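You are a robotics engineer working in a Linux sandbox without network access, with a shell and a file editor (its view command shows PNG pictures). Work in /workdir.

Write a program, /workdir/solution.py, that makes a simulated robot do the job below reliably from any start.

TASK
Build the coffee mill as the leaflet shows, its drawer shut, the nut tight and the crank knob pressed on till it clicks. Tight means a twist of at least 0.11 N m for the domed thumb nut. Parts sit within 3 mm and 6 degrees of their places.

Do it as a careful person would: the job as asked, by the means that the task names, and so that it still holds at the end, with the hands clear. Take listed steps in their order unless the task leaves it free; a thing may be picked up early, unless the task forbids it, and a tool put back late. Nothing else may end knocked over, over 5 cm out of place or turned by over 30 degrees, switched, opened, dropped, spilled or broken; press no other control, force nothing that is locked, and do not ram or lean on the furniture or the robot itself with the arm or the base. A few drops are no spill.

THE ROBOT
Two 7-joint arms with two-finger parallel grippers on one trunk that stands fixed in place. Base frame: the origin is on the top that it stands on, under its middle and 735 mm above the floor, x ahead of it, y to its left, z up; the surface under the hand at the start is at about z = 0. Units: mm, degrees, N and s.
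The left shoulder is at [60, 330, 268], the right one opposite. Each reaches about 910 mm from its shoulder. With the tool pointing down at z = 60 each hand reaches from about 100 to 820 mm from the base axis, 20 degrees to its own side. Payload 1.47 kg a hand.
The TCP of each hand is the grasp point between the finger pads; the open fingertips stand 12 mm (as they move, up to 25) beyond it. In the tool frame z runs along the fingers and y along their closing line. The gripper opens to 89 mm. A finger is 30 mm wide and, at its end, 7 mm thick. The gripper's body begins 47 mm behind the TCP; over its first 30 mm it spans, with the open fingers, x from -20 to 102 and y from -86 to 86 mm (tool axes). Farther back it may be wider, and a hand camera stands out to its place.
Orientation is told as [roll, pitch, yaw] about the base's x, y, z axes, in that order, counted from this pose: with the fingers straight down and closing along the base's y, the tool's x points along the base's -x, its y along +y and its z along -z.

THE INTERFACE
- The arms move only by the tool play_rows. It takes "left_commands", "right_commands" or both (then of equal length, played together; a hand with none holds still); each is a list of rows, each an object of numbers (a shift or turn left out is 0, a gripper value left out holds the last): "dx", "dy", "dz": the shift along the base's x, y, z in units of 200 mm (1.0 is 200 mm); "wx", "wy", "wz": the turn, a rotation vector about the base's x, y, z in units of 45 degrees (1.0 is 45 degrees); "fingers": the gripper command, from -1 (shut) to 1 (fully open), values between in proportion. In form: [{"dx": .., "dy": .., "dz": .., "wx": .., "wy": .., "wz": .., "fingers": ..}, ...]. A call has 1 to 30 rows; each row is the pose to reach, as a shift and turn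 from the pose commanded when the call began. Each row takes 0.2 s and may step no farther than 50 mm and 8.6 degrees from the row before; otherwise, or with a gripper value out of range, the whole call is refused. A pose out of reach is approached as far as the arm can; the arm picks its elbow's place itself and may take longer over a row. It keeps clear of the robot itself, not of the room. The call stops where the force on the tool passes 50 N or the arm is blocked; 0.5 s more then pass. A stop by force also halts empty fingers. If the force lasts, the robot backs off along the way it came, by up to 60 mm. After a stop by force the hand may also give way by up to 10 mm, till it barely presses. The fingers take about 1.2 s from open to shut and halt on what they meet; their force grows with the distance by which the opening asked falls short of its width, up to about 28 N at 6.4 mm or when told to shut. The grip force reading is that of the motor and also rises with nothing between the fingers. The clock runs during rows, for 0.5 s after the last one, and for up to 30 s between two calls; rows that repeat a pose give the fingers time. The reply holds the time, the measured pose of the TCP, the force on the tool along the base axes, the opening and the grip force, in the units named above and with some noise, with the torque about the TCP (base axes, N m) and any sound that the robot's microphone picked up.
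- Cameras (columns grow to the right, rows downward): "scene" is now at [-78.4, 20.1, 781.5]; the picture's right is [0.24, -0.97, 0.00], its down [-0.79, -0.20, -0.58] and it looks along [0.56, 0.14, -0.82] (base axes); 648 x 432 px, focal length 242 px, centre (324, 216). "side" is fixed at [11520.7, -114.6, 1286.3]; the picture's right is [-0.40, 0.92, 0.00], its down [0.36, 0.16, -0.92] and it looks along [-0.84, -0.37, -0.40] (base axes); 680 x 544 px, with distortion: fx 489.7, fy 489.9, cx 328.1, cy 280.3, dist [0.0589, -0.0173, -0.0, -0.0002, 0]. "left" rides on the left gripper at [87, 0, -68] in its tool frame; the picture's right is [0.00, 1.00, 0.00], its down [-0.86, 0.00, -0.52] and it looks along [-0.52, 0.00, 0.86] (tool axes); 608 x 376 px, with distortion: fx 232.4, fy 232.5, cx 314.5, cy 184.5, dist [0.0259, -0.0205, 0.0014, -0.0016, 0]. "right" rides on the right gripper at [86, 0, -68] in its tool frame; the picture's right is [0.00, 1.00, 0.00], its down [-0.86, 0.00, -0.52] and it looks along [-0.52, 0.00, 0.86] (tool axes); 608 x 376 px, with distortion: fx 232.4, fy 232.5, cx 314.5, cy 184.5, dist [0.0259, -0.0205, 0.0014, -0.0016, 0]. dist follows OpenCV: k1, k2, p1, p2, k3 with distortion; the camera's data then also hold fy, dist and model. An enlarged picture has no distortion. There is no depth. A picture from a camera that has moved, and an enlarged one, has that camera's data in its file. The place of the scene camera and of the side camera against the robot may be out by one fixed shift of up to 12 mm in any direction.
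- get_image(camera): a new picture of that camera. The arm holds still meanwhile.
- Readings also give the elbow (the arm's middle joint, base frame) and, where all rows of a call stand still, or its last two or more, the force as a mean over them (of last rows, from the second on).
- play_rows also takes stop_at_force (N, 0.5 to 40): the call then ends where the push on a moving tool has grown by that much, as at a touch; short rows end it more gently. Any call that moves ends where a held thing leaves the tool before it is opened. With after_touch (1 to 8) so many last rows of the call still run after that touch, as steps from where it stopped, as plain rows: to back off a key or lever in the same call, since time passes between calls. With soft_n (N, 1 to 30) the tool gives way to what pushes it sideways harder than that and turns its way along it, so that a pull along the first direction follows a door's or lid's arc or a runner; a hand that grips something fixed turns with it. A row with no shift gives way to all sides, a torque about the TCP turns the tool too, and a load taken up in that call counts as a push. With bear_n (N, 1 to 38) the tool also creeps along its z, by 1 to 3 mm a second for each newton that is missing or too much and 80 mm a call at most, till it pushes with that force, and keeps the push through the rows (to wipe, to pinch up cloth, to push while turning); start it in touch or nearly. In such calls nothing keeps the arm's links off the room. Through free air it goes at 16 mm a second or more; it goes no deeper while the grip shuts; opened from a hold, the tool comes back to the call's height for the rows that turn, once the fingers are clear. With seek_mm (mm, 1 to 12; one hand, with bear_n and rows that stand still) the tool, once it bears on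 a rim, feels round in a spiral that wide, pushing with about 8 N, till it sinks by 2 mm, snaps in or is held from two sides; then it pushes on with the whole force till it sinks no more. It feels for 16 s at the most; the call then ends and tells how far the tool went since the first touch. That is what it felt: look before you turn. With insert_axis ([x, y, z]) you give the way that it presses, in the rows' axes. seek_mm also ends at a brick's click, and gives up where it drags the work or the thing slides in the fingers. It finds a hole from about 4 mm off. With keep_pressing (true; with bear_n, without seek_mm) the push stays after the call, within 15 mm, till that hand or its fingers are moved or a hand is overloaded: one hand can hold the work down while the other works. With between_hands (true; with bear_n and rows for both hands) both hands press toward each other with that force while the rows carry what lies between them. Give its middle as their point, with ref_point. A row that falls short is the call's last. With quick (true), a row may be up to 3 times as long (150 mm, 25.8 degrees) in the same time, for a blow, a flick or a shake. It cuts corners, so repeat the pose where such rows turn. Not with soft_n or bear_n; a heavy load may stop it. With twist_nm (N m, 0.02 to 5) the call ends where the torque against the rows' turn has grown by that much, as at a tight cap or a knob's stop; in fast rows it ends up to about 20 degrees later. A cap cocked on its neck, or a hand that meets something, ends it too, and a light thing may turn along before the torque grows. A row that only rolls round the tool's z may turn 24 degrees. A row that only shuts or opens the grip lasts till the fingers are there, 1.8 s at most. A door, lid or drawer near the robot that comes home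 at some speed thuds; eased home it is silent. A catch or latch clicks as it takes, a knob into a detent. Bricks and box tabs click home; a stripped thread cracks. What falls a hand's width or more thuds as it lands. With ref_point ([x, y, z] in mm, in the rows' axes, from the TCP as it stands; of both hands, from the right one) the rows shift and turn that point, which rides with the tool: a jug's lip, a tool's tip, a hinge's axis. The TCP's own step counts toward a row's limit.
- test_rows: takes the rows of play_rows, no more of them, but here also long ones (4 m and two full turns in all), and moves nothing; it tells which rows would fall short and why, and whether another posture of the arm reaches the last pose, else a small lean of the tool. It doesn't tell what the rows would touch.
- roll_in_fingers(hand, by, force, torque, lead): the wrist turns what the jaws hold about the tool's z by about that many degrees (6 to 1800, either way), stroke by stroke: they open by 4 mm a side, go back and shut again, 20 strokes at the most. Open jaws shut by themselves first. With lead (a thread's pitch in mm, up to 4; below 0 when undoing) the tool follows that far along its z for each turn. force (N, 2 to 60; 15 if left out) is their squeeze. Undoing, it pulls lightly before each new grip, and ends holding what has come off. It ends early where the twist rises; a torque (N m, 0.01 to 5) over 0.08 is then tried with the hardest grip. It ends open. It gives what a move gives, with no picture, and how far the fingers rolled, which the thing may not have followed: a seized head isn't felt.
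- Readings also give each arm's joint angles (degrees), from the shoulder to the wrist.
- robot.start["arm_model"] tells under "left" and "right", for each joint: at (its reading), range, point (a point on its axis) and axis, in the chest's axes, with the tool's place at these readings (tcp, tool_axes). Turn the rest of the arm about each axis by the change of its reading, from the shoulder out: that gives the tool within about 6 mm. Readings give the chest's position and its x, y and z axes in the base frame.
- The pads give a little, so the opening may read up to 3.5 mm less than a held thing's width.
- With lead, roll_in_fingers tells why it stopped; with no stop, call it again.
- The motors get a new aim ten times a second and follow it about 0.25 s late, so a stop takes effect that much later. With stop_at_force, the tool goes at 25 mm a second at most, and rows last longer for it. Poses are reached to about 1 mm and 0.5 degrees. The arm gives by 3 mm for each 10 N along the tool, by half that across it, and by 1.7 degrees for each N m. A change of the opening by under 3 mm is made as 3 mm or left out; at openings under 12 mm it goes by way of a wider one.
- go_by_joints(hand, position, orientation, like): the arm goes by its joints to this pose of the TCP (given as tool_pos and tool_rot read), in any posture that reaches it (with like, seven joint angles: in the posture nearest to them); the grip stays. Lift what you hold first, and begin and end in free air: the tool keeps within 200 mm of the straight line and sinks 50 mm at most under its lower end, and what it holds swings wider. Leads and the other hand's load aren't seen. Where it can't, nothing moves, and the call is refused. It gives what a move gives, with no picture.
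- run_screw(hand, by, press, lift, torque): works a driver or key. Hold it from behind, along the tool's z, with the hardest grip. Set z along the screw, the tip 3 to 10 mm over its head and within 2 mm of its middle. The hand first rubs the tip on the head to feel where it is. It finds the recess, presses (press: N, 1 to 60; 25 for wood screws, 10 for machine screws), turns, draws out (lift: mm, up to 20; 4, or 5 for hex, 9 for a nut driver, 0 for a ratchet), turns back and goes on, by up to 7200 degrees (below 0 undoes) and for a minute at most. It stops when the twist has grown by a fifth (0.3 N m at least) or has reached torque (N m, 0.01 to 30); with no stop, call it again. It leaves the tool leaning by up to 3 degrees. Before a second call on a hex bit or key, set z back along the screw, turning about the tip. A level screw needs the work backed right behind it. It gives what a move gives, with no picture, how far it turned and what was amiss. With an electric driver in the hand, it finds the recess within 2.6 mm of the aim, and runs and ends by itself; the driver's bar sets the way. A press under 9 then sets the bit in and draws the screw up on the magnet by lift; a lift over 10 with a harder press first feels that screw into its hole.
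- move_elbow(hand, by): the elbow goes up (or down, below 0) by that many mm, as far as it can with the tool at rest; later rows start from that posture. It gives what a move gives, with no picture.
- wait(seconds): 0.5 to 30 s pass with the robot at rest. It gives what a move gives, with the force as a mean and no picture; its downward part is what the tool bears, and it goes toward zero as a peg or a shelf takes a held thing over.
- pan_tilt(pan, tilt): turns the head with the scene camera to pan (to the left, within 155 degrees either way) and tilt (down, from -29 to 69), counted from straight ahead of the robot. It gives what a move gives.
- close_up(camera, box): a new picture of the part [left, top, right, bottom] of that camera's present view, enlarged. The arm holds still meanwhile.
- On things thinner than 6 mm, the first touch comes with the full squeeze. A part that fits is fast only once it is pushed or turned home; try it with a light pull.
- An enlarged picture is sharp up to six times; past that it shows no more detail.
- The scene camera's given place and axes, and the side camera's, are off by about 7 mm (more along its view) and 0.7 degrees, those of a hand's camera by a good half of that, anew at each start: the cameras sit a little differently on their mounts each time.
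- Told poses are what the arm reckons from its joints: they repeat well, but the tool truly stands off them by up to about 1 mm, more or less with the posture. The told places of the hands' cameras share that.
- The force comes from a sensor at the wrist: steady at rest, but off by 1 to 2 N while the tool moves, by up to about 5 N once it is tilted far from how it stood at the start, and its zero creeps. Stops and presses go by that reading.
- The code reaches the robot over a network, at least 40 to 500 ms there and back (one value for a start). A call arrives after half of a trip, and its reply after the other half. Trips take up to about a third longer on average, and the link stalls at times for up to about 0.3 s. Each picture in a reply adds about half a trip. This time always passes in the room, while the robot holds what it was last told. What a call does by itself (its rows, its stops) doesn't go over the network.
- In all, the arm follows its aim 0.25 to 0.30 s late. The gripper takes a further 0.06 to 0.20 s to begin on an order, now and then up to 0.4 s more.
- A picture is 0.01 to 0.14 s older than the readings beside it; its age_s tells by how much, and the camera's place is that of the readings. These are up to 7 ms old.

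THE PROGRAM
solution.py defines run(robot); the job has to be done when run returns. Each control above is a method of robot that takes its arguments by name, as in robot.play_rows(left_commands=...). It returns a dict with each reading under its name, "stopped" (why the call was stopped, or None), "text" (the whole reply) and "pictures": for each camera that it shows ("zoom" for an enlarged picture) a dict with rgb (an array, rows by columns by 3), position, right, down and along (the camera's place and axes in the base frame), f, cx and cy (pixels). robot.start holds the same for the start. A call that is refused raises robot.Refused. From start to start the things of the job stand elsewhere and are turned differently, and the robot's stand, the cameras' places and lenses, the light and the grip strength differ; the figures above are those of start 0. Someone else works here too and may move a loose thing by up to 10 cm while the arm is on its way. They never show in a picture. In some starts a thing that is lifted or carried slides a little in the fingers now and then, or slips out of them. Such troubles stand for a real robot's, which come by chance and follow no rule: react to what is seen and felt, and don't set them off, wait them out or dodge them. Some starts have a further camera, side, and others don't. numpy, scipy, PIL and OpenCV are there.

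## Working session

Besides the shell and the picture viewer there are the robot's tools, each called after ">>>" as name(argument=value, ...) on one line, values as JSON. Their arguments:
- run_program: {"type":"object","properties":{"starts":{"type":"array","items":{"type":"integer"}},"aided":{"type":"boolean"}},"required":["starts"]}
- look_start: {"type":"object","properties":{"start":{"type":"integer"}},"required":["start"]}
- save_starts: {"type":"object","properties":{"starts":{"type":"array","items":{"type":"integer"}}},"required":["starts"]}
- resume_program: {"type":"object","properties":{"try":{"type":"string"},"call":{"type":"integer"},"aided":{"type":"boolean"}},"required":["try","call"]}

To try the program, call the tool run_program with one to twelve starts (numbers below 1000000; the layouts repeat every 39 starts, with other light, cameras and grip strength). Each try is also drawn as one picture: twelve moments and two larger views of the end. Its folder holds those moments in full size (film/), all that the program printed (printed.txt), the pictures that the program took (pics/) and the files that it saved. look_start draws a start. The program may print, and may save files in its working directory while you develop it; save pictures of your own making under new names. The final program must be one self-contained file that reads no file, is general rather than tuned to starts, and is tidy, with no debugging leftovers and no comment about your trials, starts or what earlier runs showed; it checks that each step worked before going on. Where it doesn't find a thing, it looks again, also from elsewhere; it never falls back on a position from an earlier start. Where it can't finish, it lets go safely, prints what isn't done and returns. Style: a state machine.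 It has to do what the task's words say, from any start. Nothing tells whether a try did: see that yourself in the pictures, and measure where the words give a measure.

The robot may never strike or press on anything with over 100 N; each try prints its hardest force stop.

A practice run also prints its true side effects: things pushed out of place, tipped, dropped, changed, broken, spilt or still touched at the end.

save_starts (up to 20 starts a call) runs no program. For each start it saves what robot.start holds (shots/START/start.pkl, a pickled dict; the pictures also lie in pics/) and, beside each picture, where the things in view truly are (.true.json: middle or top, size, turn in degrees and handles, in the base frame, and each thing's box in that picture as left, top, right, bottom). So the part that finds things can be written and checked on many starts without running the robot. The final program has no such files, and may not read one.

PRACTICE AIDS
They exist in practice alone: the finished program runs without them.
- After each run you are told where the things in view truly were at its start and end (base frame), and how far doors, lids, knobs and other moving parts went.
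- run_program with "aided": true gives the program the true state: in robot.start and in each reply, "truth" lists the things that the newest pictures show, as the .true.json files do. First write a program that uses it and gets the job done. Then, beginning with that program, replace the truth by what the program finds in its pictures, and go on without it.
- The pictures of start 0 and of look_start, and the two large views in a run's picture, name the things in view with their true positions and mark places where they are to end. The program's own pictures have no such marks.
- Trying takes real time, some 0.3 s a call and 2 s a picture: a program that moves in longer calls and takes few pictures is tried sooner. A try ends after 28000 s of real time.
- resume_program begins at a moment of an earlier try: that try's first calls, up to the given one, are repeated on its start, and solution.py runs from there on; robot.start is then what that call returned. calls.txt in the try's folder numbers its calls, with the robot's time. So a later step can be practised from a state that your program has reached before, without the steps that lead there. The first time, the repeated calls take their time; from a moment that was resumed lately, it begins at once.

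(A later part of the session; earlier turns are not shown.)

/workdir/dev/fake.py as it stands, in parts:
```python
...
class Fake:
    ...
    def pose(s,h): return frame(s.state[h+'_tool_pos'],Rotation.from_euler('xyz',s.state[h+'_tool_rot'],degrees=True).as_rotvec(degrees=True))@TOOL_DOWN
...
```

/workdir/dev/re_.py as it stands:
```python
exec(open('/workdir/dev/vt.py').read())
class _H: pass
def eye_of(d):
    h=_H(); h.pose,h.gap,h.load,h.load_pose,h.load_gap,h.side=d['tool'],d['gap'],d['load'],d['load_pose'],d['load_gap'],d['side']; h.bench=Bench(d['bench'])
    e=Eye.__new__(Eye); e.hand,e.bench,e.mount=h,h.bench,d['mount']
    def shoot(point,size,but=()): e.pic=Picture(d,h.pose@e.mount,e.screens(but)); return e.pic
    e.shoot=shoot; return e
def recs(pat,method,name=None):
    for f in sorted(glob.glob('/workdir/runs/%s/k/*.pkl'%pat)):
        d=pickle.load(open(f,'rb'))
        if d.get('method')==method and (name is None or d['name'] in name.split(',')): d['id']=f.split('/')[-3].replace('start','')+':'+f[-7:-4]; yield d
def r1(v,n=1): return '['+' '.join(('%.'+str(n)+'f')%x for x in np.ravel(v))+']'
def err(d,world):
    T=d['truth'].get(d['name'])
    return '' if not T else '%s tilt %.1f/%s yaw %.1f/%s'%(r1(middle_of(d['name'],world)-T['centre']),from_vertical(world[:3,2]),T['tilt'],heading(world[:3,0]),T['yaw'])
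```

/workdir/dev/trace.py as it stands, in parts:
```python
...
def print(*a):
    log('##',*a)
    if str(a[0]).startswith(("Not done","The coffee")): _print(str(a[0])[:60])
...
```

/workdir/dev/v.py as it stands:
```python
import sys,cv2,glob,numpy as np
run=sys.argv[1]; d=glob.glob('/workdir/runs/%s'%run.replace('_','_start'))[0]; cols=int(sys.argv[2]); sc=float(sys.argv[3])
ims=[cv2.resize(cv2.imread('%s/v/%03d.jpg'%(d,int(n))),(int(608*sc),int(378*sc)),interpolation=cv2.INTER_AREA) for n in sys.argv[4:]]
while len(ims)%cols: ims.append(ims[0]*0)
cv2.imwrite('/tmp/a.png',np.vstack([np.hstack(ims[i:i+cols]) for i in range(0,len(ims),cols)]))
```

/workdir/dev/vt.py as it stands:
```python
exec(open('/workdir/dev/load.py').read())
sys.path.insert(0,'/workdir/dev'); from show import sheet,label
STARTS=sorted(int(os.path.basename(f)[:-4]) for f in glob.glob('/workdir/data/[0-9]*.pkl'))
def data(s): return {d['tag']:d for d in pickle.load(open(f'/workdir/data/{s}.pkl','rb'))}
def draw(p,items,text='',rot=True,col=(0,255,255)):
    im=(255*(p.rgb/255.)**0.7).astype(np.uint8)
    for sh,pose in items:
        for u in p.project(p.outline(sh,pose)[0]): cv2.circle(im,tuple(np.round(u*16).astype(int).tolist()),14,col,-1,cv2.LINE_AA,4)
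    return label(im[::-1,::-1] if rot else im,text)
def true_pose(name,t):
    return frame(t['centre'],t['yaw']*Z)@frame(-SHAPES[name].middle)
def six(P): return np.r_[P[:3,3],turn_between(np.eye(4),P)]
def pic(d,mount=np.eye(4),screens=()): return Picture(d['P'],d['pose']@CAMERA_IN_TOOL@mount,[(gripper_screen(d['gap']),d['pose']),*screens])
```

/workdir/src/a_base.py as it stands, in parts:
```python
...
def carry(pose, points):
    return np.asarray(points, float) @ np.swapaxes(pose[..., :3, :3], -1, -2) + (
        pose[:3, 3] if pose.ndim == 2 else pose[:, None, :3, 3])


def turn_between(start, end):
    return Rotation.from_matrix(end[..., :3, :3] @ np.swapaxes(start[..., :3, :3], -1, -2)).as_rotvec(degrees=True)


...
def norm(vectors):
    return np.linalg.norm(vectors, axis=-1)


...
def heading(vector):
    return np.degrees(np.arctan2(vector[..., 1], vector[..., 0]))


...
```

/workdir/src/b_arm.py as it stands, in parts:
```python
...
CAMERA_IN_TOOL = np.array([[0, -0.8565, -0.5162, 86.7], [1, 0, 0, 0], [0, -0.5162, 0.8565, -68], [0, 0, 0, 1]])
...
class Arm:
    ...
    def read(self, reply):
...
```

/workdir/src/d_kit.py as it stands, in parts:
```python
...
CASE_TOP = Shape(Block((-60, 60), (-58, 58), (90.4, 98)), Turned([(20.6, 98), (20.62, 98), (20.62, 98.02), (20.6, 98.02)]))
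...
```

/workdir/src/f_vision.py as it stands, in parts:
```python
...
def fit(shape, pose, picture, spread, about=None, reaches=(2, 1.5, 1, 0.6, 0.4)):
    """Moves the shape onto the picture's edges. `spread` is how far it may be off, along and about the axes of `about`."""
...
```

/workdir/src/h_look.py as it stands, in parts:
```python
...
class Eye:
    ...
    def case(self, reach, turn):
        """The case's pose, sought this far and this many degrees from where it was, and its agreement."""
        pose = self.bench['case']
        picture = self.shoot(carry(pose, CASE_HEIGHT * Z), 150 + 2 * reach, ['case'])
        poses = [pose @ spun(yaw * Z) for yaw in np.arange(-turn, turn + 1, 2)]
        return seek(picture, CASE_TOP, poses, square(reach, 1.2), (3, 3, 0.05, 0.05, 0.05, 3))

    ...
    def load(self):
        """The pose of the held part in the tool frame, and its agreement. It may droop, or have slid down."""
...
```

View /tmp/a.png

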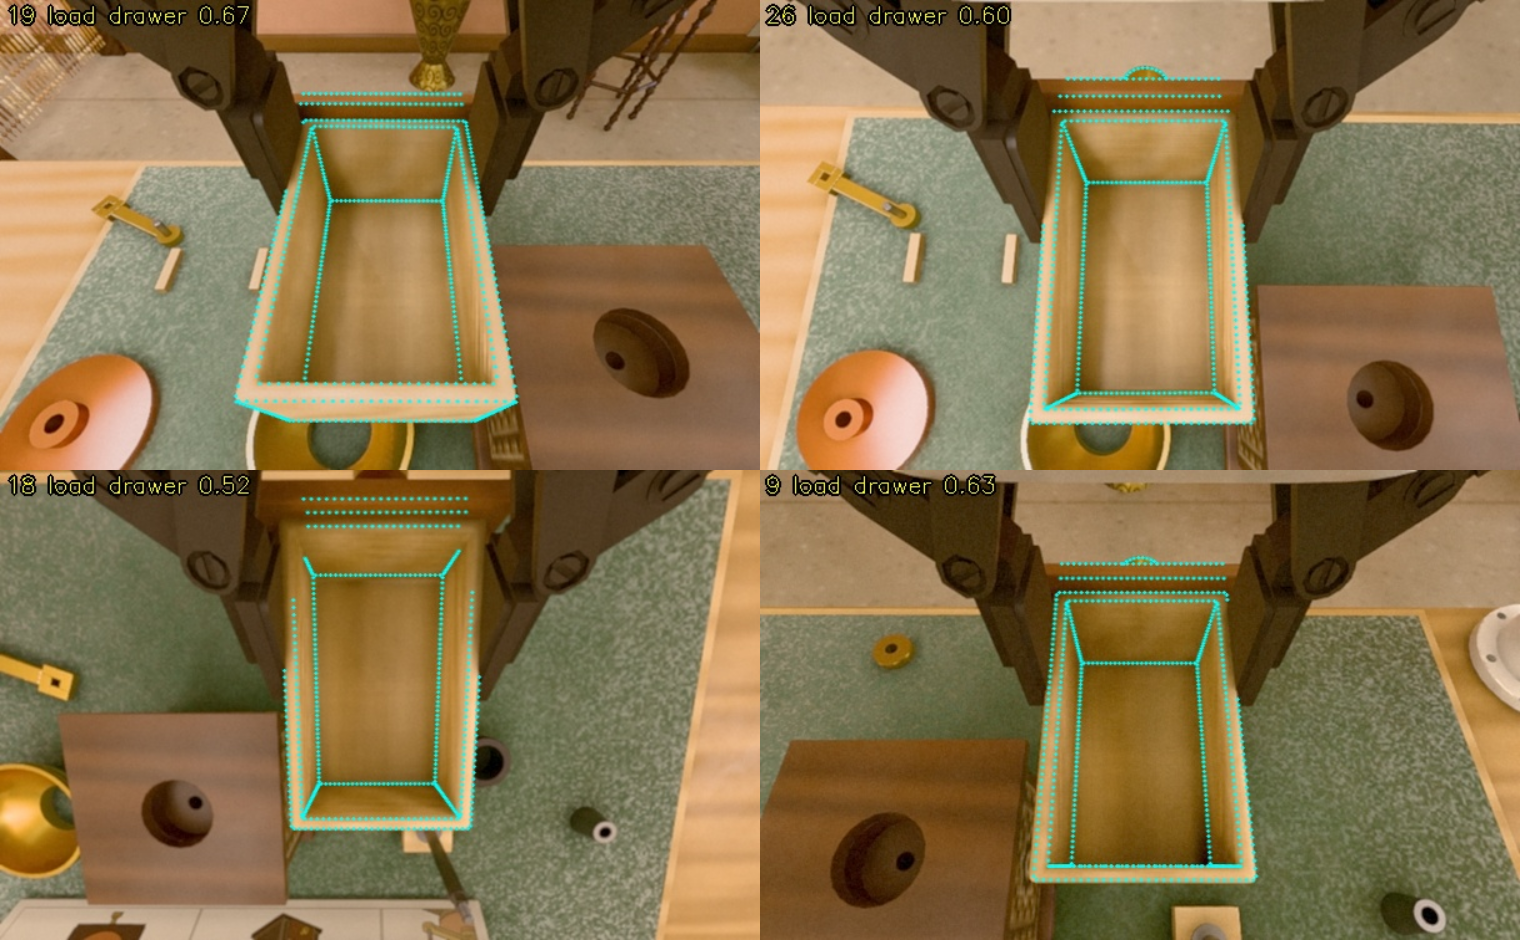

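```bash
cd /workdir; cat > /tmp/t.py <<'EOF'
exec(open('/workdir/dev/re_.py').read())
for d in recs('03[12]_start*','case'):
    if d['load']!='drawer' and int(d['id'][-3:])>2: continue
    e=eye_of(d); p,a=e.case(8,4); pic=e.pic
    q=fit(CASE_TOP,p,pic,(3,3,3,0.05,0.05,3),reaches=(1,0.6,0.4))
    r=fit(CASE_TOP,p,pic,(3,3,3,1,1,3),reaches=(1,0.6,0.4))
    top=lambda P: carry(P,(0,0,98))-(0,0,98)
    print(d['id'],d['load'],'eye',r1(pic.pose[:3,3]-top(p),0),'fixed',r1(top(p)),'%.1f'%heading(p[:3,0]),'free',r1(top(q)),'%.1f'%heading(q[:3,0]),'tilt',r1(top(r)),r1(turn_between(p,r)), 'mount',r1(d['mount'][:3,3]-CAMERA_IN_TOOL[:3,3]))
EOF
python3 /tmp/t.py; grep -h 'nut' runs/032_start[012]/log.txt | grep '^  P.* loose\|^  plan' | cut -c1-140 | head -60
```

```text
031_0:002 None eye [5 97 415] fixed [555.4 153.7 9.0] -180.0 free [555.4 153.6 8.7] -180.0 tilt [555.4 153.7 8.9] [0.2 -0.2 0.0] mount [-1.4 0.3 -2.1]
031_1:002 None eye [9 91 413] fixed [556.5 153.7 9.0] 179.8 free [556.6 153.9 9.8] 179.8 tilt [556.5 153.9 9.9] [-0.0 -0.2 0.0] mount [-2.5 5.0 0.4]
031_1:008 drawer eye [110 48 280] fixed [555.1 154.2 9.0] 179.8 free [555.3 154.3 9.5] 179.8 tilt [555.4 154.4 9.8] [-0.2 -0.3 0.0] mount [-2.5 5.0 0.4]
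031_2:002 None eye [7 -90 413] fixed [546.2 -204.6 9.0] -0.1 free [546.2 -204.6 9.1] -0.1 tilt [546.2 -204.6 9.1] [-0.1 0.3 0.0] mount [-3.2 -3.5 0.1]
031_2:010 drawer eye [113 39 246] fixed [545.5 -202.9 9.1] 0.2 free [546.0 -202.9 9.8] 0.2 tilt [546.2 -202.9 10.0] [0.3 -0.2 -0.1] mount [-3.2 -3.5 0.1]
031_5:002 None eye [-3 -94 418] fixed [545.0 -153.9 9.0] 0.0 free [545.0 -153.9 8.9] 0.0 tilt [545.0 -153.9 9.2] [-0.3 0.2 0.0] mount [0.4 3.1 -5.0]
031_5:008 drawer eye [-114 12 265] fixed [545.2 -152.4 9.0] -0.0 free [545.1 -152.4 9.4] 0.0 tilt [545.0 -152.5 9.5] [0.4 0.1 0.1] mount [0.4 3.1 -5.0]
032_0:002 None eye [5 97 415] fixed [555.6 153.6 9.0] -180.0 free [555.6 153.5 8.5] -180.0 tilt [555.6 153.5 8.6] [0.2 -0.2 0.0] mount [-1.4 0.3 -2.0]
032_0:008 drawer eye [-121 -56 248] fixed [555.9 152.9 9.0] -179.8 free [555.2 152.8 9.8] -179.8 tilt [555.1 152.8 9.9] [-0.3 -0.1 0.0] mount [-1.4 0.3 -2.0]
032_1:002 None eye [8 91 413] fixed [556.4 153.7 9.0] 179.8 free [556.4 153.9 9.9] 179.8 tilt [556.4 153.9 10.0] [0.0 -0.2 0.0] mount [-2.4 5.0 0.4]
032_1:019 drawer eye [109 69 274] fixed [555.4 154.5 9.0] 180.0 free [555.5 154.6 9.2] 180.0 tilt [555.6 154.8 9.4] [-0.2 -0.4 0.1] mount [-2.4 5.0 0.4]
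032_1:021 drawer eye [106 70 273] fixed [555.5 154.0 9.0] 180.0 free [555.5 154.1 9.1] 180.0 tilt [555.6 154.1 9.2] [-0.0 -0.2 0.0] mount [-2.4 5.0 0.4]
032_2:002 None eye [3 -90 413] fixed [546.3 -204.5 9.0] -0.1 free [546.3 -204.4 8.7] -0.0 tilt [546.4 -204.4 8.8] [-0.1 0.2 0.0] mount [-3.1 -3.5 0.1]
032_2:020 drawer eye [113 39 249] fixed [545.4 -203.1 9.1] 0.2 free [546.1 -203.1 10.0] 0.3 tilt [546.2 -203.1 10.2] [0.4 -0.2 -0.1] mount [-3.1 -3.5 0.1]
032_2:022 drawer eye [111 62 247] fixed [545.4 -202.7 9.1] 0.5 free [546.1 -202.5 9.8] 0.5 tilt [546.3 -202.3 10.3] [0.3 -0.3 -0.2] mount [-3.1 -3.5 0.1]
032_2:024 drawer eye [111 62 247] fixed [545.5 -202.0 9.1] 0.4 free [545.9 -201.8 9.6] 0.2 tilt [546.1 -201.7 10.1] [0.4 -0.4 -0.3] mount [-3.1 -3.5 0.1]
032_2:027 drawer eye [113 -24 270] fixed [545.4 -201.3 9.2] 0.3 free [546.0 -201.4 10.4] 0.2 tilt [546.1 -201.5 10.5] [0.4 -0.3 -0.2] mount [-3.1 -3.5 0.1]
032_5:002 None eye [-3 -94 418] fixed [544.7 -153.6 9.0] -0.1 free [544.7 -153.6 9.0] -0.1 tilt [544.8 -153.6 9.2] [-0.3 0.2 0.0] mount [0.4 3.1 -5.0]
032_5:008 drawer eye [-114 13 265] fixed [545.6 -152.6 9.1] -0.0 free [545.3 -152.6 9.6] -0.0 tilt [545.3 -152.8 9.7] [0.4 0.2 0.1] mount [0.4 3.1 -5.0]
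032_5:010 drawer eye [-114 13 264] fixed [545.9 -150.3 9.1] 0.4 free [545.7 -150.4 9.6] 0.4 tilt [545.6 -150.5 9.7] [0.4 0.2 0.1] mount [0.4 3.1 -5.0]
  plan nut final tilt -0>0 lift 0.0 w 22.4 42.4 [] at [659 290 38] to [555 154 221]
  P54 loose nut 0.54 [647.7 294.7 -4.3] y0.7 t13.5  | err [-8.1 2.7 -13.6] true y46.0 t0 0.6s
  P56 loose nut 0.63 [658.5 290.7 9.0] y-0.0 t0.0  | err [1.5 0.7 -0.0] true y46.0 t0 0.5s
  P58 loose nut 0.41 [667.6 270.2 8.0] y11.7 t112.2  | err [9.8 -10.6 -14.8] true y46.0 t0 0.5s
  P60 loose nut 0.66 [655.7 283.5 3.3] y-7.1 t33.6  | err [1.3 -1.6 -7.4] true y46.0 t0 0.5s
  P62 loose nut 0.35 [659.3 292.9 1.9] y5.7 t30.0  | err [3.3 -2.0 -8.4] true y46.0 t0 0.5s
  P64 loose nut 0.77 [654.9 284.2 9.0] y-1.3 t28.3  | err [0.1 -1.5 -1.2] true y46.0 t0 0.6s
  P66 loose nut 0.31 [670.0 272.2 -35.4] y-35.3 t47.8  | err [19.3 -13.8 -47.7] true y46.0 t0 0.6s
  P68 loose nut 0.34 [120.1 320.2 0.0] y-0.0 t0.0  | err [-536.9 30.2 -9.0] true y46.0 t0 0.5s
  P69 loose nut 0.42 [5.4 -44.9 0.0] y-0.0 t0.0  | err [-651.6 -334.9 -9.0] true y46.0 t0 0.5s
  P70 loose nut 0.42 [120.1 334.3 0.0] y0.0 t0.0  | err [-536.9 44.3 -9.0] true y46.0 t0 0.5s
  P72 loose nut 0.77 [658.9 291.0 9.0] y-0.0 t0.0  | err [1.9 1.0 -0.0] true y46.0 t0 0.6s
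  P74 loose nut 0.31 [656.5 292.7 9.0] y-0.3 t0.0  | err [-0.5 2.7 -0.0] true y46.0 t0 0.5s
  P76 loose nut 0.31 [659.4 293.6 9.0] y-0.0 t0.0  | err [2.4 3.6 -0.0] true y46.0 t0 0.5s
  P80 loose nut 0.69 [11.0 24.8 -1.4] y-0.1 t11.5  | err [-645.8 -267.2 -10.6] true y46.0 t0 0.5s
  P81 loose nut 0.39 [28.9 -284.1 0.0] y0.2 t0.0  | err [-628.1 -574.1 -9.0] true y46.0 t0 0.5s
  P83 loose nut 0.58 [23.3 -23.0 -0.0] y0.2 t0.0  | err [-633.7 -313.0 -9.0] true y46.0 t0 0.5s
  P84 loose nut 0.38 [118.1 340.1 -0.0] y-0.0 t0.0  | err [-538.9 50.1 -9.0] true y46.0 t0 0.5s
  P85 loose nut 0.48 [38.1 -58.5 -0.0] y0.1 t0.0  | err [-618.9 -348.5 -9.0] true y46.0 t0 0.5s
  P87 loose nut 0.61 [658.8 290.8 9.0] y-0.0 t0.0  | err [1.8 0.8 -0.0] true y46.0 t0 0.5s
  P89 loose nut 0.28 [656.4 292.5 9.0] y-0.1 t0.0  | err [-0.6 2.5 -0.0] true y46.0 t0 0.6s
  P91 loose nut 0.60 [658.5 290.3 9.0] y-0.0 t0.0  | err [1.5 0.3 -0.0] true y46.0 t0 0.5s
  P93 loose nut 0.42 [668.0 270.0 -1.9] y5.9 t72.3  | err [9.4 -10.6 -17.8] true y46.0 t0 0.4s
  P95 loose nut 0.76 [658.9 289.9 9.0] y-0.0 t0.0  | err [1.9 -0.1 0.0] true y46.0 t0 0.5s
  P97 loose nut 0.34 [656.6 290.1 9.0] y0.5 t0.0  | err [-0.4 0.1 -0.0] true y46.0 t0 0.5s
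  P99 loose nut 0.41 [120.3 334.1 0.0] y-0.0 t0.0  | err [-536.7 44.1 -9.0] true y46.0 t0 0.5s
  P100 loose nut 0.33 [119.8 315.8 0.0] y0.0 t0.0  | err [-537.2 25.8 -9.0] true y46.0 t0 0.4s
  P101 loose nut 0.40 [5.7 -44.1 0.0] y-0.1 t0.0  | err [-651.3 -334.1 -9.0] true y46.0 t0 0.5s
  P103 loose nut 0.75 [658.9 291.2 9.0] y-0.0 t0.0  | err [1.9 1.2 -0.0] true y46.0 t0 0.5s
  P105 loose nut 0.28 [656.5 292.4 9.0] y-0.2 t0.0  | err [-0.5 2.4 0.0] true y46.0 t0 0.5s
  P110 loose nut 0.71 [12.6 21.2 0.0] y0.0 t0.0  | err [-644.4 -268.8 -9.0] true y46.0 t0 0.5s
  P111 loose nut 0.38 [29.5 -283.5 -0.0] y0.1 t0.0  | err [-627.5 -573.5 -9.0] true y46.0 t0 0.6s
  P113 loose nut 0.58 [23.3 -23.4 -0.0] y0.3 t0.0  | err [-633.7 -313.4 -9.0] true y46.0 t0 0.4s
  P114 loose nut 0.34 [117.9 324.9 0.0] y-0.0 t0.0  | err [-539.1 34.9 -9.0] true y46.0 t0 0.4s
  P115 loose nut 0.47 [38.0 -59.2 -0.0] y0.1 t0.0  | err [-619.0 -349.2 -9.0] true y46.0 t0 0.4s
  P117 loose nut 0.64 [658.8 290.9 9.0] y-0.0 t0.0  | err [1.8 0.9 -0.0] true y46.0 t0 0.5s
  P119 loose nut 0.42 [663.9 278.8 -21.7] y-5.4 t31.9  | err [12.1 -11.2 -32.2] true y46.0 t0 0.4s
  P121 loose nut 0.62 [658.7 290.3 9.0] y-0.0 t0.0  | err [1.7 0.3 0.0] true y46.0 t0 0.4s
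  P123 loose nut 0.44 [661.9 271.6 7.0] y-3.2 t70.3  | err [4.9 -9.0 -8.6] true y46.0 t0 0.5s
  P125 loose nut 0.80 [659.3 289.9 9.0] y-0.0 t0.0  | err [2.3 -0.1 0.0] true y46.0 t0 0.5s
  P127 loose nut 0.42 [666.2 270.2 -2.6] y-3.3 t66.7  | err [8.9 -10.7 -17.6] true y46.0 t0 0.5s
  P129 loose nut 0.46 [6.0 -44.8 0.0] y-0.2 t0.0  | err [-651.0 -334.8 -9.0] true y46.0 t0 0.4s
  P130 loose nut 0.42 [120.1 334.2 0.0] y-0.0 t0.0  | err [-536.9 44.2 -9.0] true y46.0 t0 0.5s
  P131 loose nut 0.45 [86.9 277.8 -0.0] y0.0 t0.0  | err [-570.1 -12.2 -9.0] true y46.0 t0 0.5s
  P133 loose nut 0.77 [659.0 290.7 9.0] y0.0 t0.0  | err [2.0 0.7 0.0] true y46.0 t0 0.5s
  P135 loose nut 0.30 [656.4 292.4 9.0] y-0.1 t0.0  | err [-0.6 2.4 -0.0] true y46.0 t0 0.4s
  P140 loose nut 0.76 [12.3 21.3 0.0] y0.0 t0.0  | err [-644.7 -268.7 -9.0] true y46.0 t0 0.4s
  P141 loose nut 0.39 [29.2 -283.1 0.0] y0.2 t0.0  | err [-627.8 -573.1 -9.0] true y46.0 t0 0.4s
  P143 loose nut 0.57 [22.6 -24.8 0.0] y0.2 t0.0  | err [-634.4 -314.8 -9.0] true y46.0 t0 0.4s
  P144 loose nut 0.52 [37.6 -60.0 -0.0] y0.0 t0.0  | err [-619.4 -350.0 -9.0] true y46.0 t0 0.4s
  P145 loose nut 0.36 [117.6 324.8 0.0] y-0.0 t0.0  | err [-539.4 34.8 -9.0] true y46.0 t0 0.5s
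  P147 loose nut 0.67 [658.8 291.8 9.0] y-0.0 t0.0  | err [1.8 1.8 -0.0] true y46.0 t0 0.5s
  P149 loose nut 0.39 [666.9 291.1 -3.2] y-0.6 t30.1  | err [7.1 -3.1 -13.5] true y46.0 t0 0.4s
  P151 loose nut 0.64 [658.7 290.3 9.0] y0.0 t0.0  | err [1.7 0.3 -0.0] true y46.0 t0 0.5s
  P153 loose nut 0.52 [665.7 278.3 -25.6] y-20.6 t30.9  | err [13.9 -11.7 -36.1] true y46.0 t0 0.5s
  P155 loose nut 0.82 [659.2 290.0 9.0] y-0.0 t0.0  | err [2.2 -0.0 0.0] true y46.0 t0 0.5s
  P157 loose nut 0.41 [669.1 269.3 -1.0] y9.6 t76.0  | err [9.9 -11.2 -17.6] true y46.0 t0 0.4s
  P159 loose nut 0.37 [120.2 334.2 0.0] y-0.0 t0.0  | err [-536.8 44.2 -9.0] true y46.0 t0 0.4s
  P160 loose nut 0.49 [87.0 277.9 0.0] y-0.0 t0.0  | err [-570.0 -12.1 -9.0] true y46.0 t0 0.4s
  P161 loose nut 0.41 [5.4 -44.5 0.0] y-0.1 t0.0  | err [-651.6 -334.5 -9.0] true y46.0 t0 0.4s
```

```bash
cd /workdir; grep -h 'loose nut' runs/032_start[12]/log.txt | cut -c1-20 | head -50 | tr '\n' ' '; python3 - <<'EOF'
import cv2,numpy as np,pickle,glob
ims=[]
for f in sorted(glob.glob('runs/032_start[0125]/k/*.pkl')):
    d=pickle.load(open(f,'rb'))
    if d.get('method')=='loose' and d['name']=='nut' and 'nut' in d['truth']:
        eye=(d['tool']@d['mount'])[:3,3]; c=np.array(d['truth']['nut']['centre']); dist=np.linalg.norm(eye-c)
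        if np.linalg.norm(d['args'][1][:3,3]-c)<25: ims.append((f,dist,d))
seen={}; out=[]
for f,dist,d in ims:
    key=(f.split('/')[1],int(dist//25))
    if key in seen: continue
    seen[key]=1; im=d['rgb'][::-1,::-1,::-1]; h,w=im.shape[:2]; im=im[:,w//2-h//2:w//2+h//2]; im=cv2.resize((255*(im/255.)**0.7).astype(np.uint8),(300,300))
    cv2.putText(im,'%s:%s %d'%(f.split('/')[1][9:],f[-7:-4],dist),(4,16),0,.5,(0,255,255),1); out.append(im)
out=out[:15]
while len(out)%5: out.append(out[0]*0)
cv2.imwrite('/tmp/a.png',np.vstack([np.hstack(out[i:i+5]) for i in range(0,len(out),5)]))
EOF
```

```text
  P69 loose nut 0.39   P71 loose nut 0.81   P72 loose nut 0.47   P74 loose nut 0.55   P76 loose nut 0.72   P77 loose nut 0.41   P78 loose nut 0.42   P80 loose nut 0.58   P82 loose nut 0.76   P84 loose nut 0.64   P87 loose nut 0.71   P89 loose nut 0.64   P91 loose nut 0.44   P92 loose nut 0.60   P93 loose nut 0.46   P94 loose nut 0.32   P96 loose nut 0.49   P97 loose nut 0.69   P98 loose nut 0.40   P102 loose nut 0.4   P104 loose nut 0.8   P105 loose nut 0.4   P107 loose nut 0.6   P109 loose nut 0.7   P110 loose nut 0.4   P111 loose nut 0.4   P113 loose nut 0.5   P115 loose nut 0.7   P117 loose nut 0.6   P120 loose nut 0.7   P122 loose nut 0.5   P124 loose nut 0.4   P125 loose nut 0.6   P126 loose nut 0.4   P127 loose nut 0.3   P129 loose nut 0.5   P130 loose nut 0.6   P131 loose nut 0.3   P135 loose nut 0.5   P136 loose nut 0.6   P137 loose nut 0.6   P147 loose nut 0.6   P153 loose nut 0.5   P75 loose nut 0.57   P76 loose nut 0.64   P77 loose nut 0.58   P79 loose nut 0.53   P81 loose nut 0.21   P83 loose nut 0.75   P85 loose nut 0.25 
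```

View /tmp/a.png

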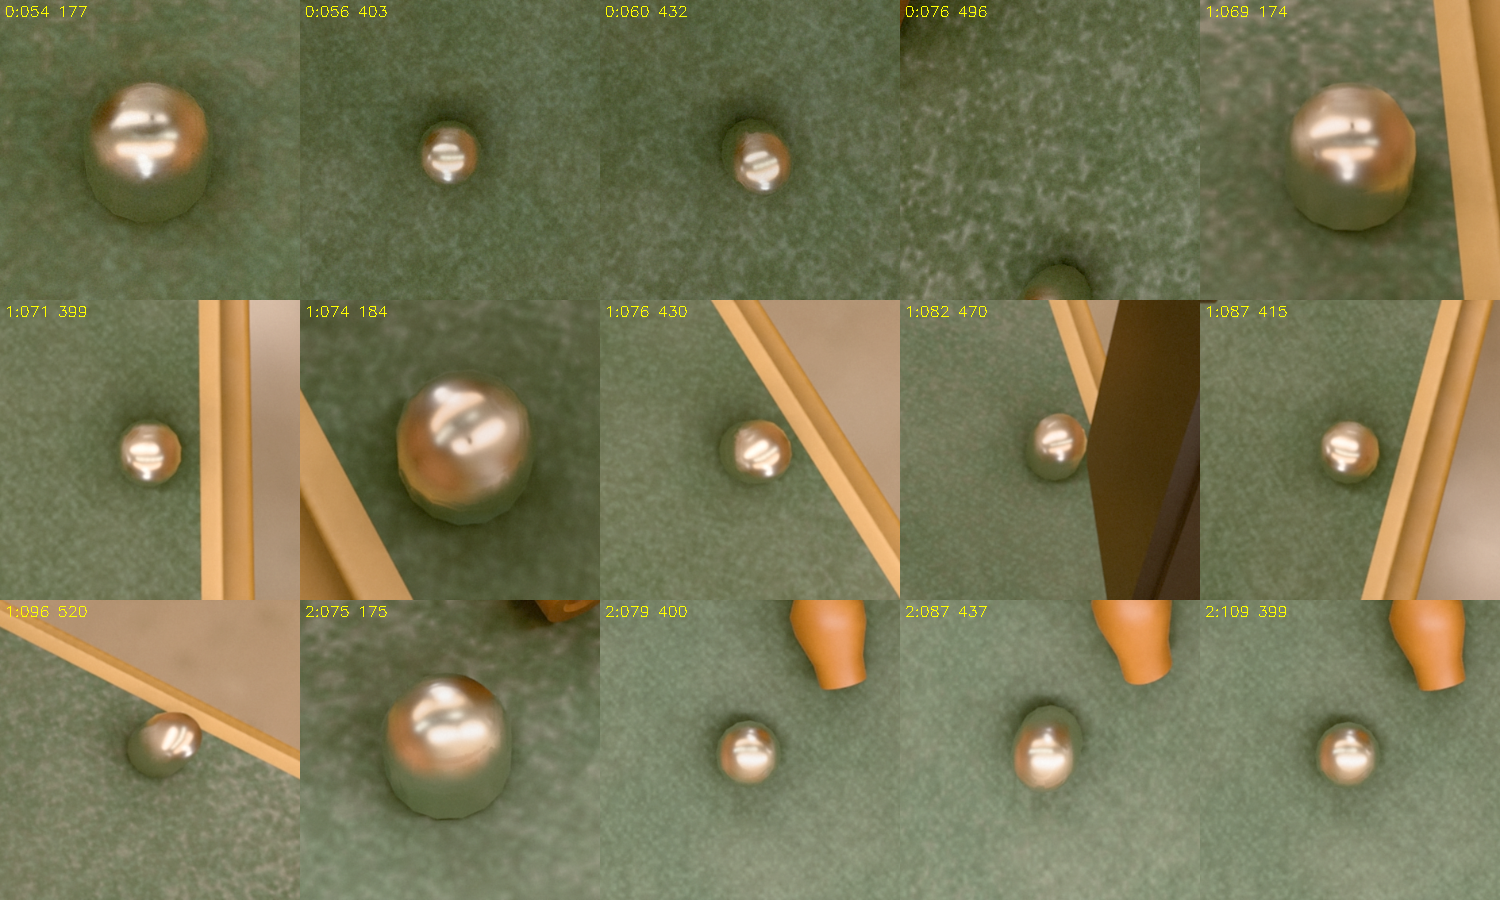

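```bash
cd /workdir; tac runs/032_start1/log.txt | sed -n '1,/^PICK nut call 5[0-9][0-9]/p' | head -0; awk '/P137 loose nut/,0' runs/032_start1/log.txt | grep -v '^CHOOSE\|^RECOVER\|^PLAN' | cut -c1-160 | head -70; python3 dev/v.py 032_1 3 0.8 138 140 141 143 151 152
```

```text
  P137 loose nut 0.69 [342.4 357.6 18.6] y21.2 t34.9  | err [1.5 2.3 7.8] true y-2.0 t0 0.5s
    556 l play1 t1017 [334.0 410.4 95.7] [10 34 117] F [-0.3 -0.1 -0.7] g 42.5 
    557 l play14f t1020 [339.9 373.5 42.5] [10 34 117] F [-0.2 0.1 -0.7] g 42.5 
    558 l play5 t1022 [339.6 373.8 42.3] [10 34 117] F [-0.2 0.2 -0.7] g 42.5 
    559 l play1 t1024 [339.6 373.8 42.5] [11 34 117] F [-0.5 0.2 0.2] g 21.8 
    560 l play5f t1026 [339.5 373.9 62.1] [10 34 117] F [-0.2 0.3 -1.0] g 21.1 
ALIGN nut call 560 t1026 real 1508 cpu 194
    561 l go_b t1030 [481.1 178.9 243.4] [0 0 165] F [-0.5 0.3 -1.2] g 21.1 
  P138 load nut 0.72 [481.0 180.0 215.9] y74.9 t5.4 moved [-1.1 -0.7 -1.5] [-0.0 5.3 0.0] | err [3.1 0.3 9.8] true y51.0 t37 1.0s
  P139 case case 0.85 [556.2 152.5 9.3] y-180.0 t0.1  | err [1.1 0.8 0.3] true y180.0 t0 0.4s
  P140 spindle spindle 0.94 [556.1 154.7 87.4] y-179.1 t1.5  | err [0.2 1.5 0.8] true y-180.0 t0 0.5s
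    568 l go_b t1038 [559.0 150.3 241.9] [0 -5 165] F [-0.2 0.0 -1.0] g 21.1 
INSERT nut call 568 t1038 real 1532 cpu 196
    569 l play3f t1040 [559.4 150.3 237.0] [0 -5 165] F [-0.7 0.2 0.0] g 21.1 TOUCH
## INSERT: the nut met something above its place
    570 l play1 t1041 [558.4 150.7 241.2] [0 -5 165] F [-0.2 0.2 -0.9] g 21.1 
ALIGN nut call 570 t1041 real 1539 cpu 196
    571 l go_b t1042 [483.3 176.1 241.1] [0 -5 165] F [-0.2 0.0 -0.9] g 21.1 
  P141 load nut 0.82 [480.1 177.2 214.4] y74.9 t0.2 moved [0.0 0.0 0.1] [-0.0 -0.1 0.0] | err [4.1 0.2 9.4] true y51.0 t41 0.9s
  P142 case case 0.88 [556.2 152.6 9.3] y-180.0 t0.1  | err [1.1 0.9 0.3] true y180.0 t0 0.5s
  P143 spindle spindle 0.85 [558.1 154.1 87.4] y179.7 t1.4  | err [1.3 1.2 0.9] true y-180.0 t0 0.5s
    578 l go_b t1051 [559.0 149.9 241.5] [0 -5 165] F [-0.1 0.3 -1.1] g 21.1 
INSERT nut call 578 t1051 real 1558 cpu 199
    579 l play3f t1052 [558.6 150.3 236.8] [0 -5 165] F [-0.7 0.1 0.0] g 21.1 TOUCH
## INSERT: the nut met something above its place
    580 l play1 t1053 [558.8 150.5 242.0] [0 -5 165] F [-0.2 0.1 -1.1] g 21.1 
ALIGN nut call 580 t1053 real 1566 cpu 199
    581 l go_b t1055 [482.6 175.6 241.6] [0 -5 165] F [-0.4 0.1 -1.0] g 21.1 
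  P144 load nut 0.81 [479.8 177.1 214.2] y74.9 t2.6 moved [0.0 -0.0 -0.1] [-0.0 -2.7 -0.0] | err [4.3 -0.0 10.2] true y51.0 t41 1.0s
  P145 case case 0.86 [556.4 152.6 9.3] y-180.0 t0.1  | err [1.3 0.9 0.3] true y180.0 t0 0.5s
  P146 spindle spindle 0.87 [556.6 150.3 87.4] y-174.3 t0.9  | err [0.6 -0.9 0.9] true y-180.0 t0 0.6s
    588 l go_b t1064 [558.4 150.3 241.5] [0 -3 165] F [-0.2 0.1 -1.6] g 21.1 
INSERT nut call 588 t1064 real 1585 cpu 201
    589 l play3f t1065 [558.6 150.4 237.2] [0 -3 165] F [-0.5 0.1 -0.2] g 21.1 TOUCH
## INSERT: the nut met something above its place
    590 l play1 t1066 [558.1 150.4 241.7] [0 -3 165] F [-0.2 0.0 -0.9] g 21.1 
SET_ASIDE nut call 590 t1066 real 1592 cpu 201
    591 l play2 t1068 [557.5 197.7 241.6] [0 -3 165] F [-0.3 0.1 -1.1] g 21.1 
    592 l go_b t1069 [518.1 287.9 120.9] [0 -3 165] F [-0.2 0.2 -1.1] g 21.1 
    593 l play2 t1070 [517.6 287.5 80.8] [0 -3 165] F [-0.4 0.2 -1.2] g 21.1 
    594 l play21f t1074 [518.5 287.4 50.5] [0 -3 165] F [-0.7 0.2 0.3] g 21.1 TOUCH
    595 l play1 t1075 [518.5 287.4 50.4] [0 -3 165] F [-0.2 0.0 -0.7] g 42.2 
    596 l play3 t1077 [520.9 286.6 115.8] [0 -3 165] F [-0.6 0.1 -0.9] g 42.2 
  plan nut final tilt 0>-0 lift 0.0 w 22.4 42.4 [] at [517 289 38] to [556 153 221]
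PICK nut call 596 t1077 real 1611 cpu 204
    597 l play1 t1080 [520.9 286.8 115.4] [0 -3 165] F [-0.4 0.1 -0.7] g 42.2 
    598 l play1 t1081 [516.4 288.9 103.0] [0 -0 165] F [-0.3 0.2 -0.8] g 42.2 
  P147 loose nut 0.63 [515.6 290.8 9.0] y73.9 t0.1  | err [9.6 -2.2 0.0] true y51.0 t0 0.5s
    601 l play1 t1084 [515.6 291.0 102.9] [0 -0 164] F [-0.3 0.0 -0.6] g 42.2 
    602 l play13f t1088 [515.3 290.8 37.8] [0 -0 164] F [-0.4 0.1 -0.8] g 42.2 
    603 l play5 t1089 [515.0 290.3 37.8] [0 -0 164] F [-0.4 0.3 -0.7] g 42.2 
    604 l play1 t1091 [515.0 290.3 37.8] [0 -0 164] F [-0.3 -0.1 -0.5] g 22.8 
    605 l play5f t1093 [515.4 290.4 58.1] [0 -0 164] F [-0.6 0.2 -1.0] g 22.8 
ALIGN nut call 605 t1093 real 1630 cpu 204
    606 l play2 t1094 [515.7 290.6 97.9] [0 -0 164] F [-0.3 0.2 -1.0] g 22.8 
    607 l go_b t1096 [480.7 176.6 243.6] [0 0 165] F [-0.2 0.2 -0.9] g 22.8 
  P148 load nut 0.59 [481.7 175.7 216.9] y75.0 t20.5 moved [-1.7 0.8 -1.9] [-0.1 20.4 0.0] | err [7.3 -2.3 1.2] true y52.0 t0 0.9s
  P149 case case 0.86 [556.4 152.5 9.3] y-179.9 t0.1  | err [1.3 0.8 0.4] true y180.0 t0 0.4s
  P150 spindle spindle 0.89 [557.3 155.6 87.4] y-177.9 t2.0  | err [1.2 1.9 -0.2] true y-180.0 t0 0.4s
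    614 l go_b t1104 [565.1 150.1 239.4] [-0 -20 165] F [-0.4 0.3 -1.1] g 22.8 
INSERT nut call 614 t1104 real 1652 cpu 206
    615 l play3f t1106 [564.7 150.2 226.4] [-0 -20 165] F [-0.1 -0.1 -0.8] g 22.8 
    616 l play5 t1108 [564.3 150.2 226.8] [-0 -20 165] F [-0.4 0.2 -1.1] g 22.8 
    617 l play6f t1110 [564.6 150.0 223.0] [-0 -20 165] F [-0.6 0.1 -0.1] g 22.8 TOUCH
    618 l play1 t1110 [564.5 150.1 226.1] [-0 -20 165] F [-0.5 0.1 -1.1] g 22.8 
    619 l play5 t1112 [564.0 150.9 225.5] [-0 -20 165] F [-0.3 0.1 -0.9] g 22.8 
    620 l play6f t1114 [564.4 150.9 222.9] [-0 -20 165] F [-0.6 0.2 -0.2] g 22.8 TOUCH
    621 l play1 t1115 [563.9 150.7 225.9] [-0 -20 165] F [-0.4 0.1 -1.0] g 22.8 
    622 l play5 t1117 [565.8 150.0 226.3] [-0 -20 165] F [-0.2 0.3 -0.8] g 22.8 
    623 l play6f t1118 [565.9 150.1 223.1] [-0 -20 165] F [-0.7 0.2 -0.2] g 22.8 TOUCH
```

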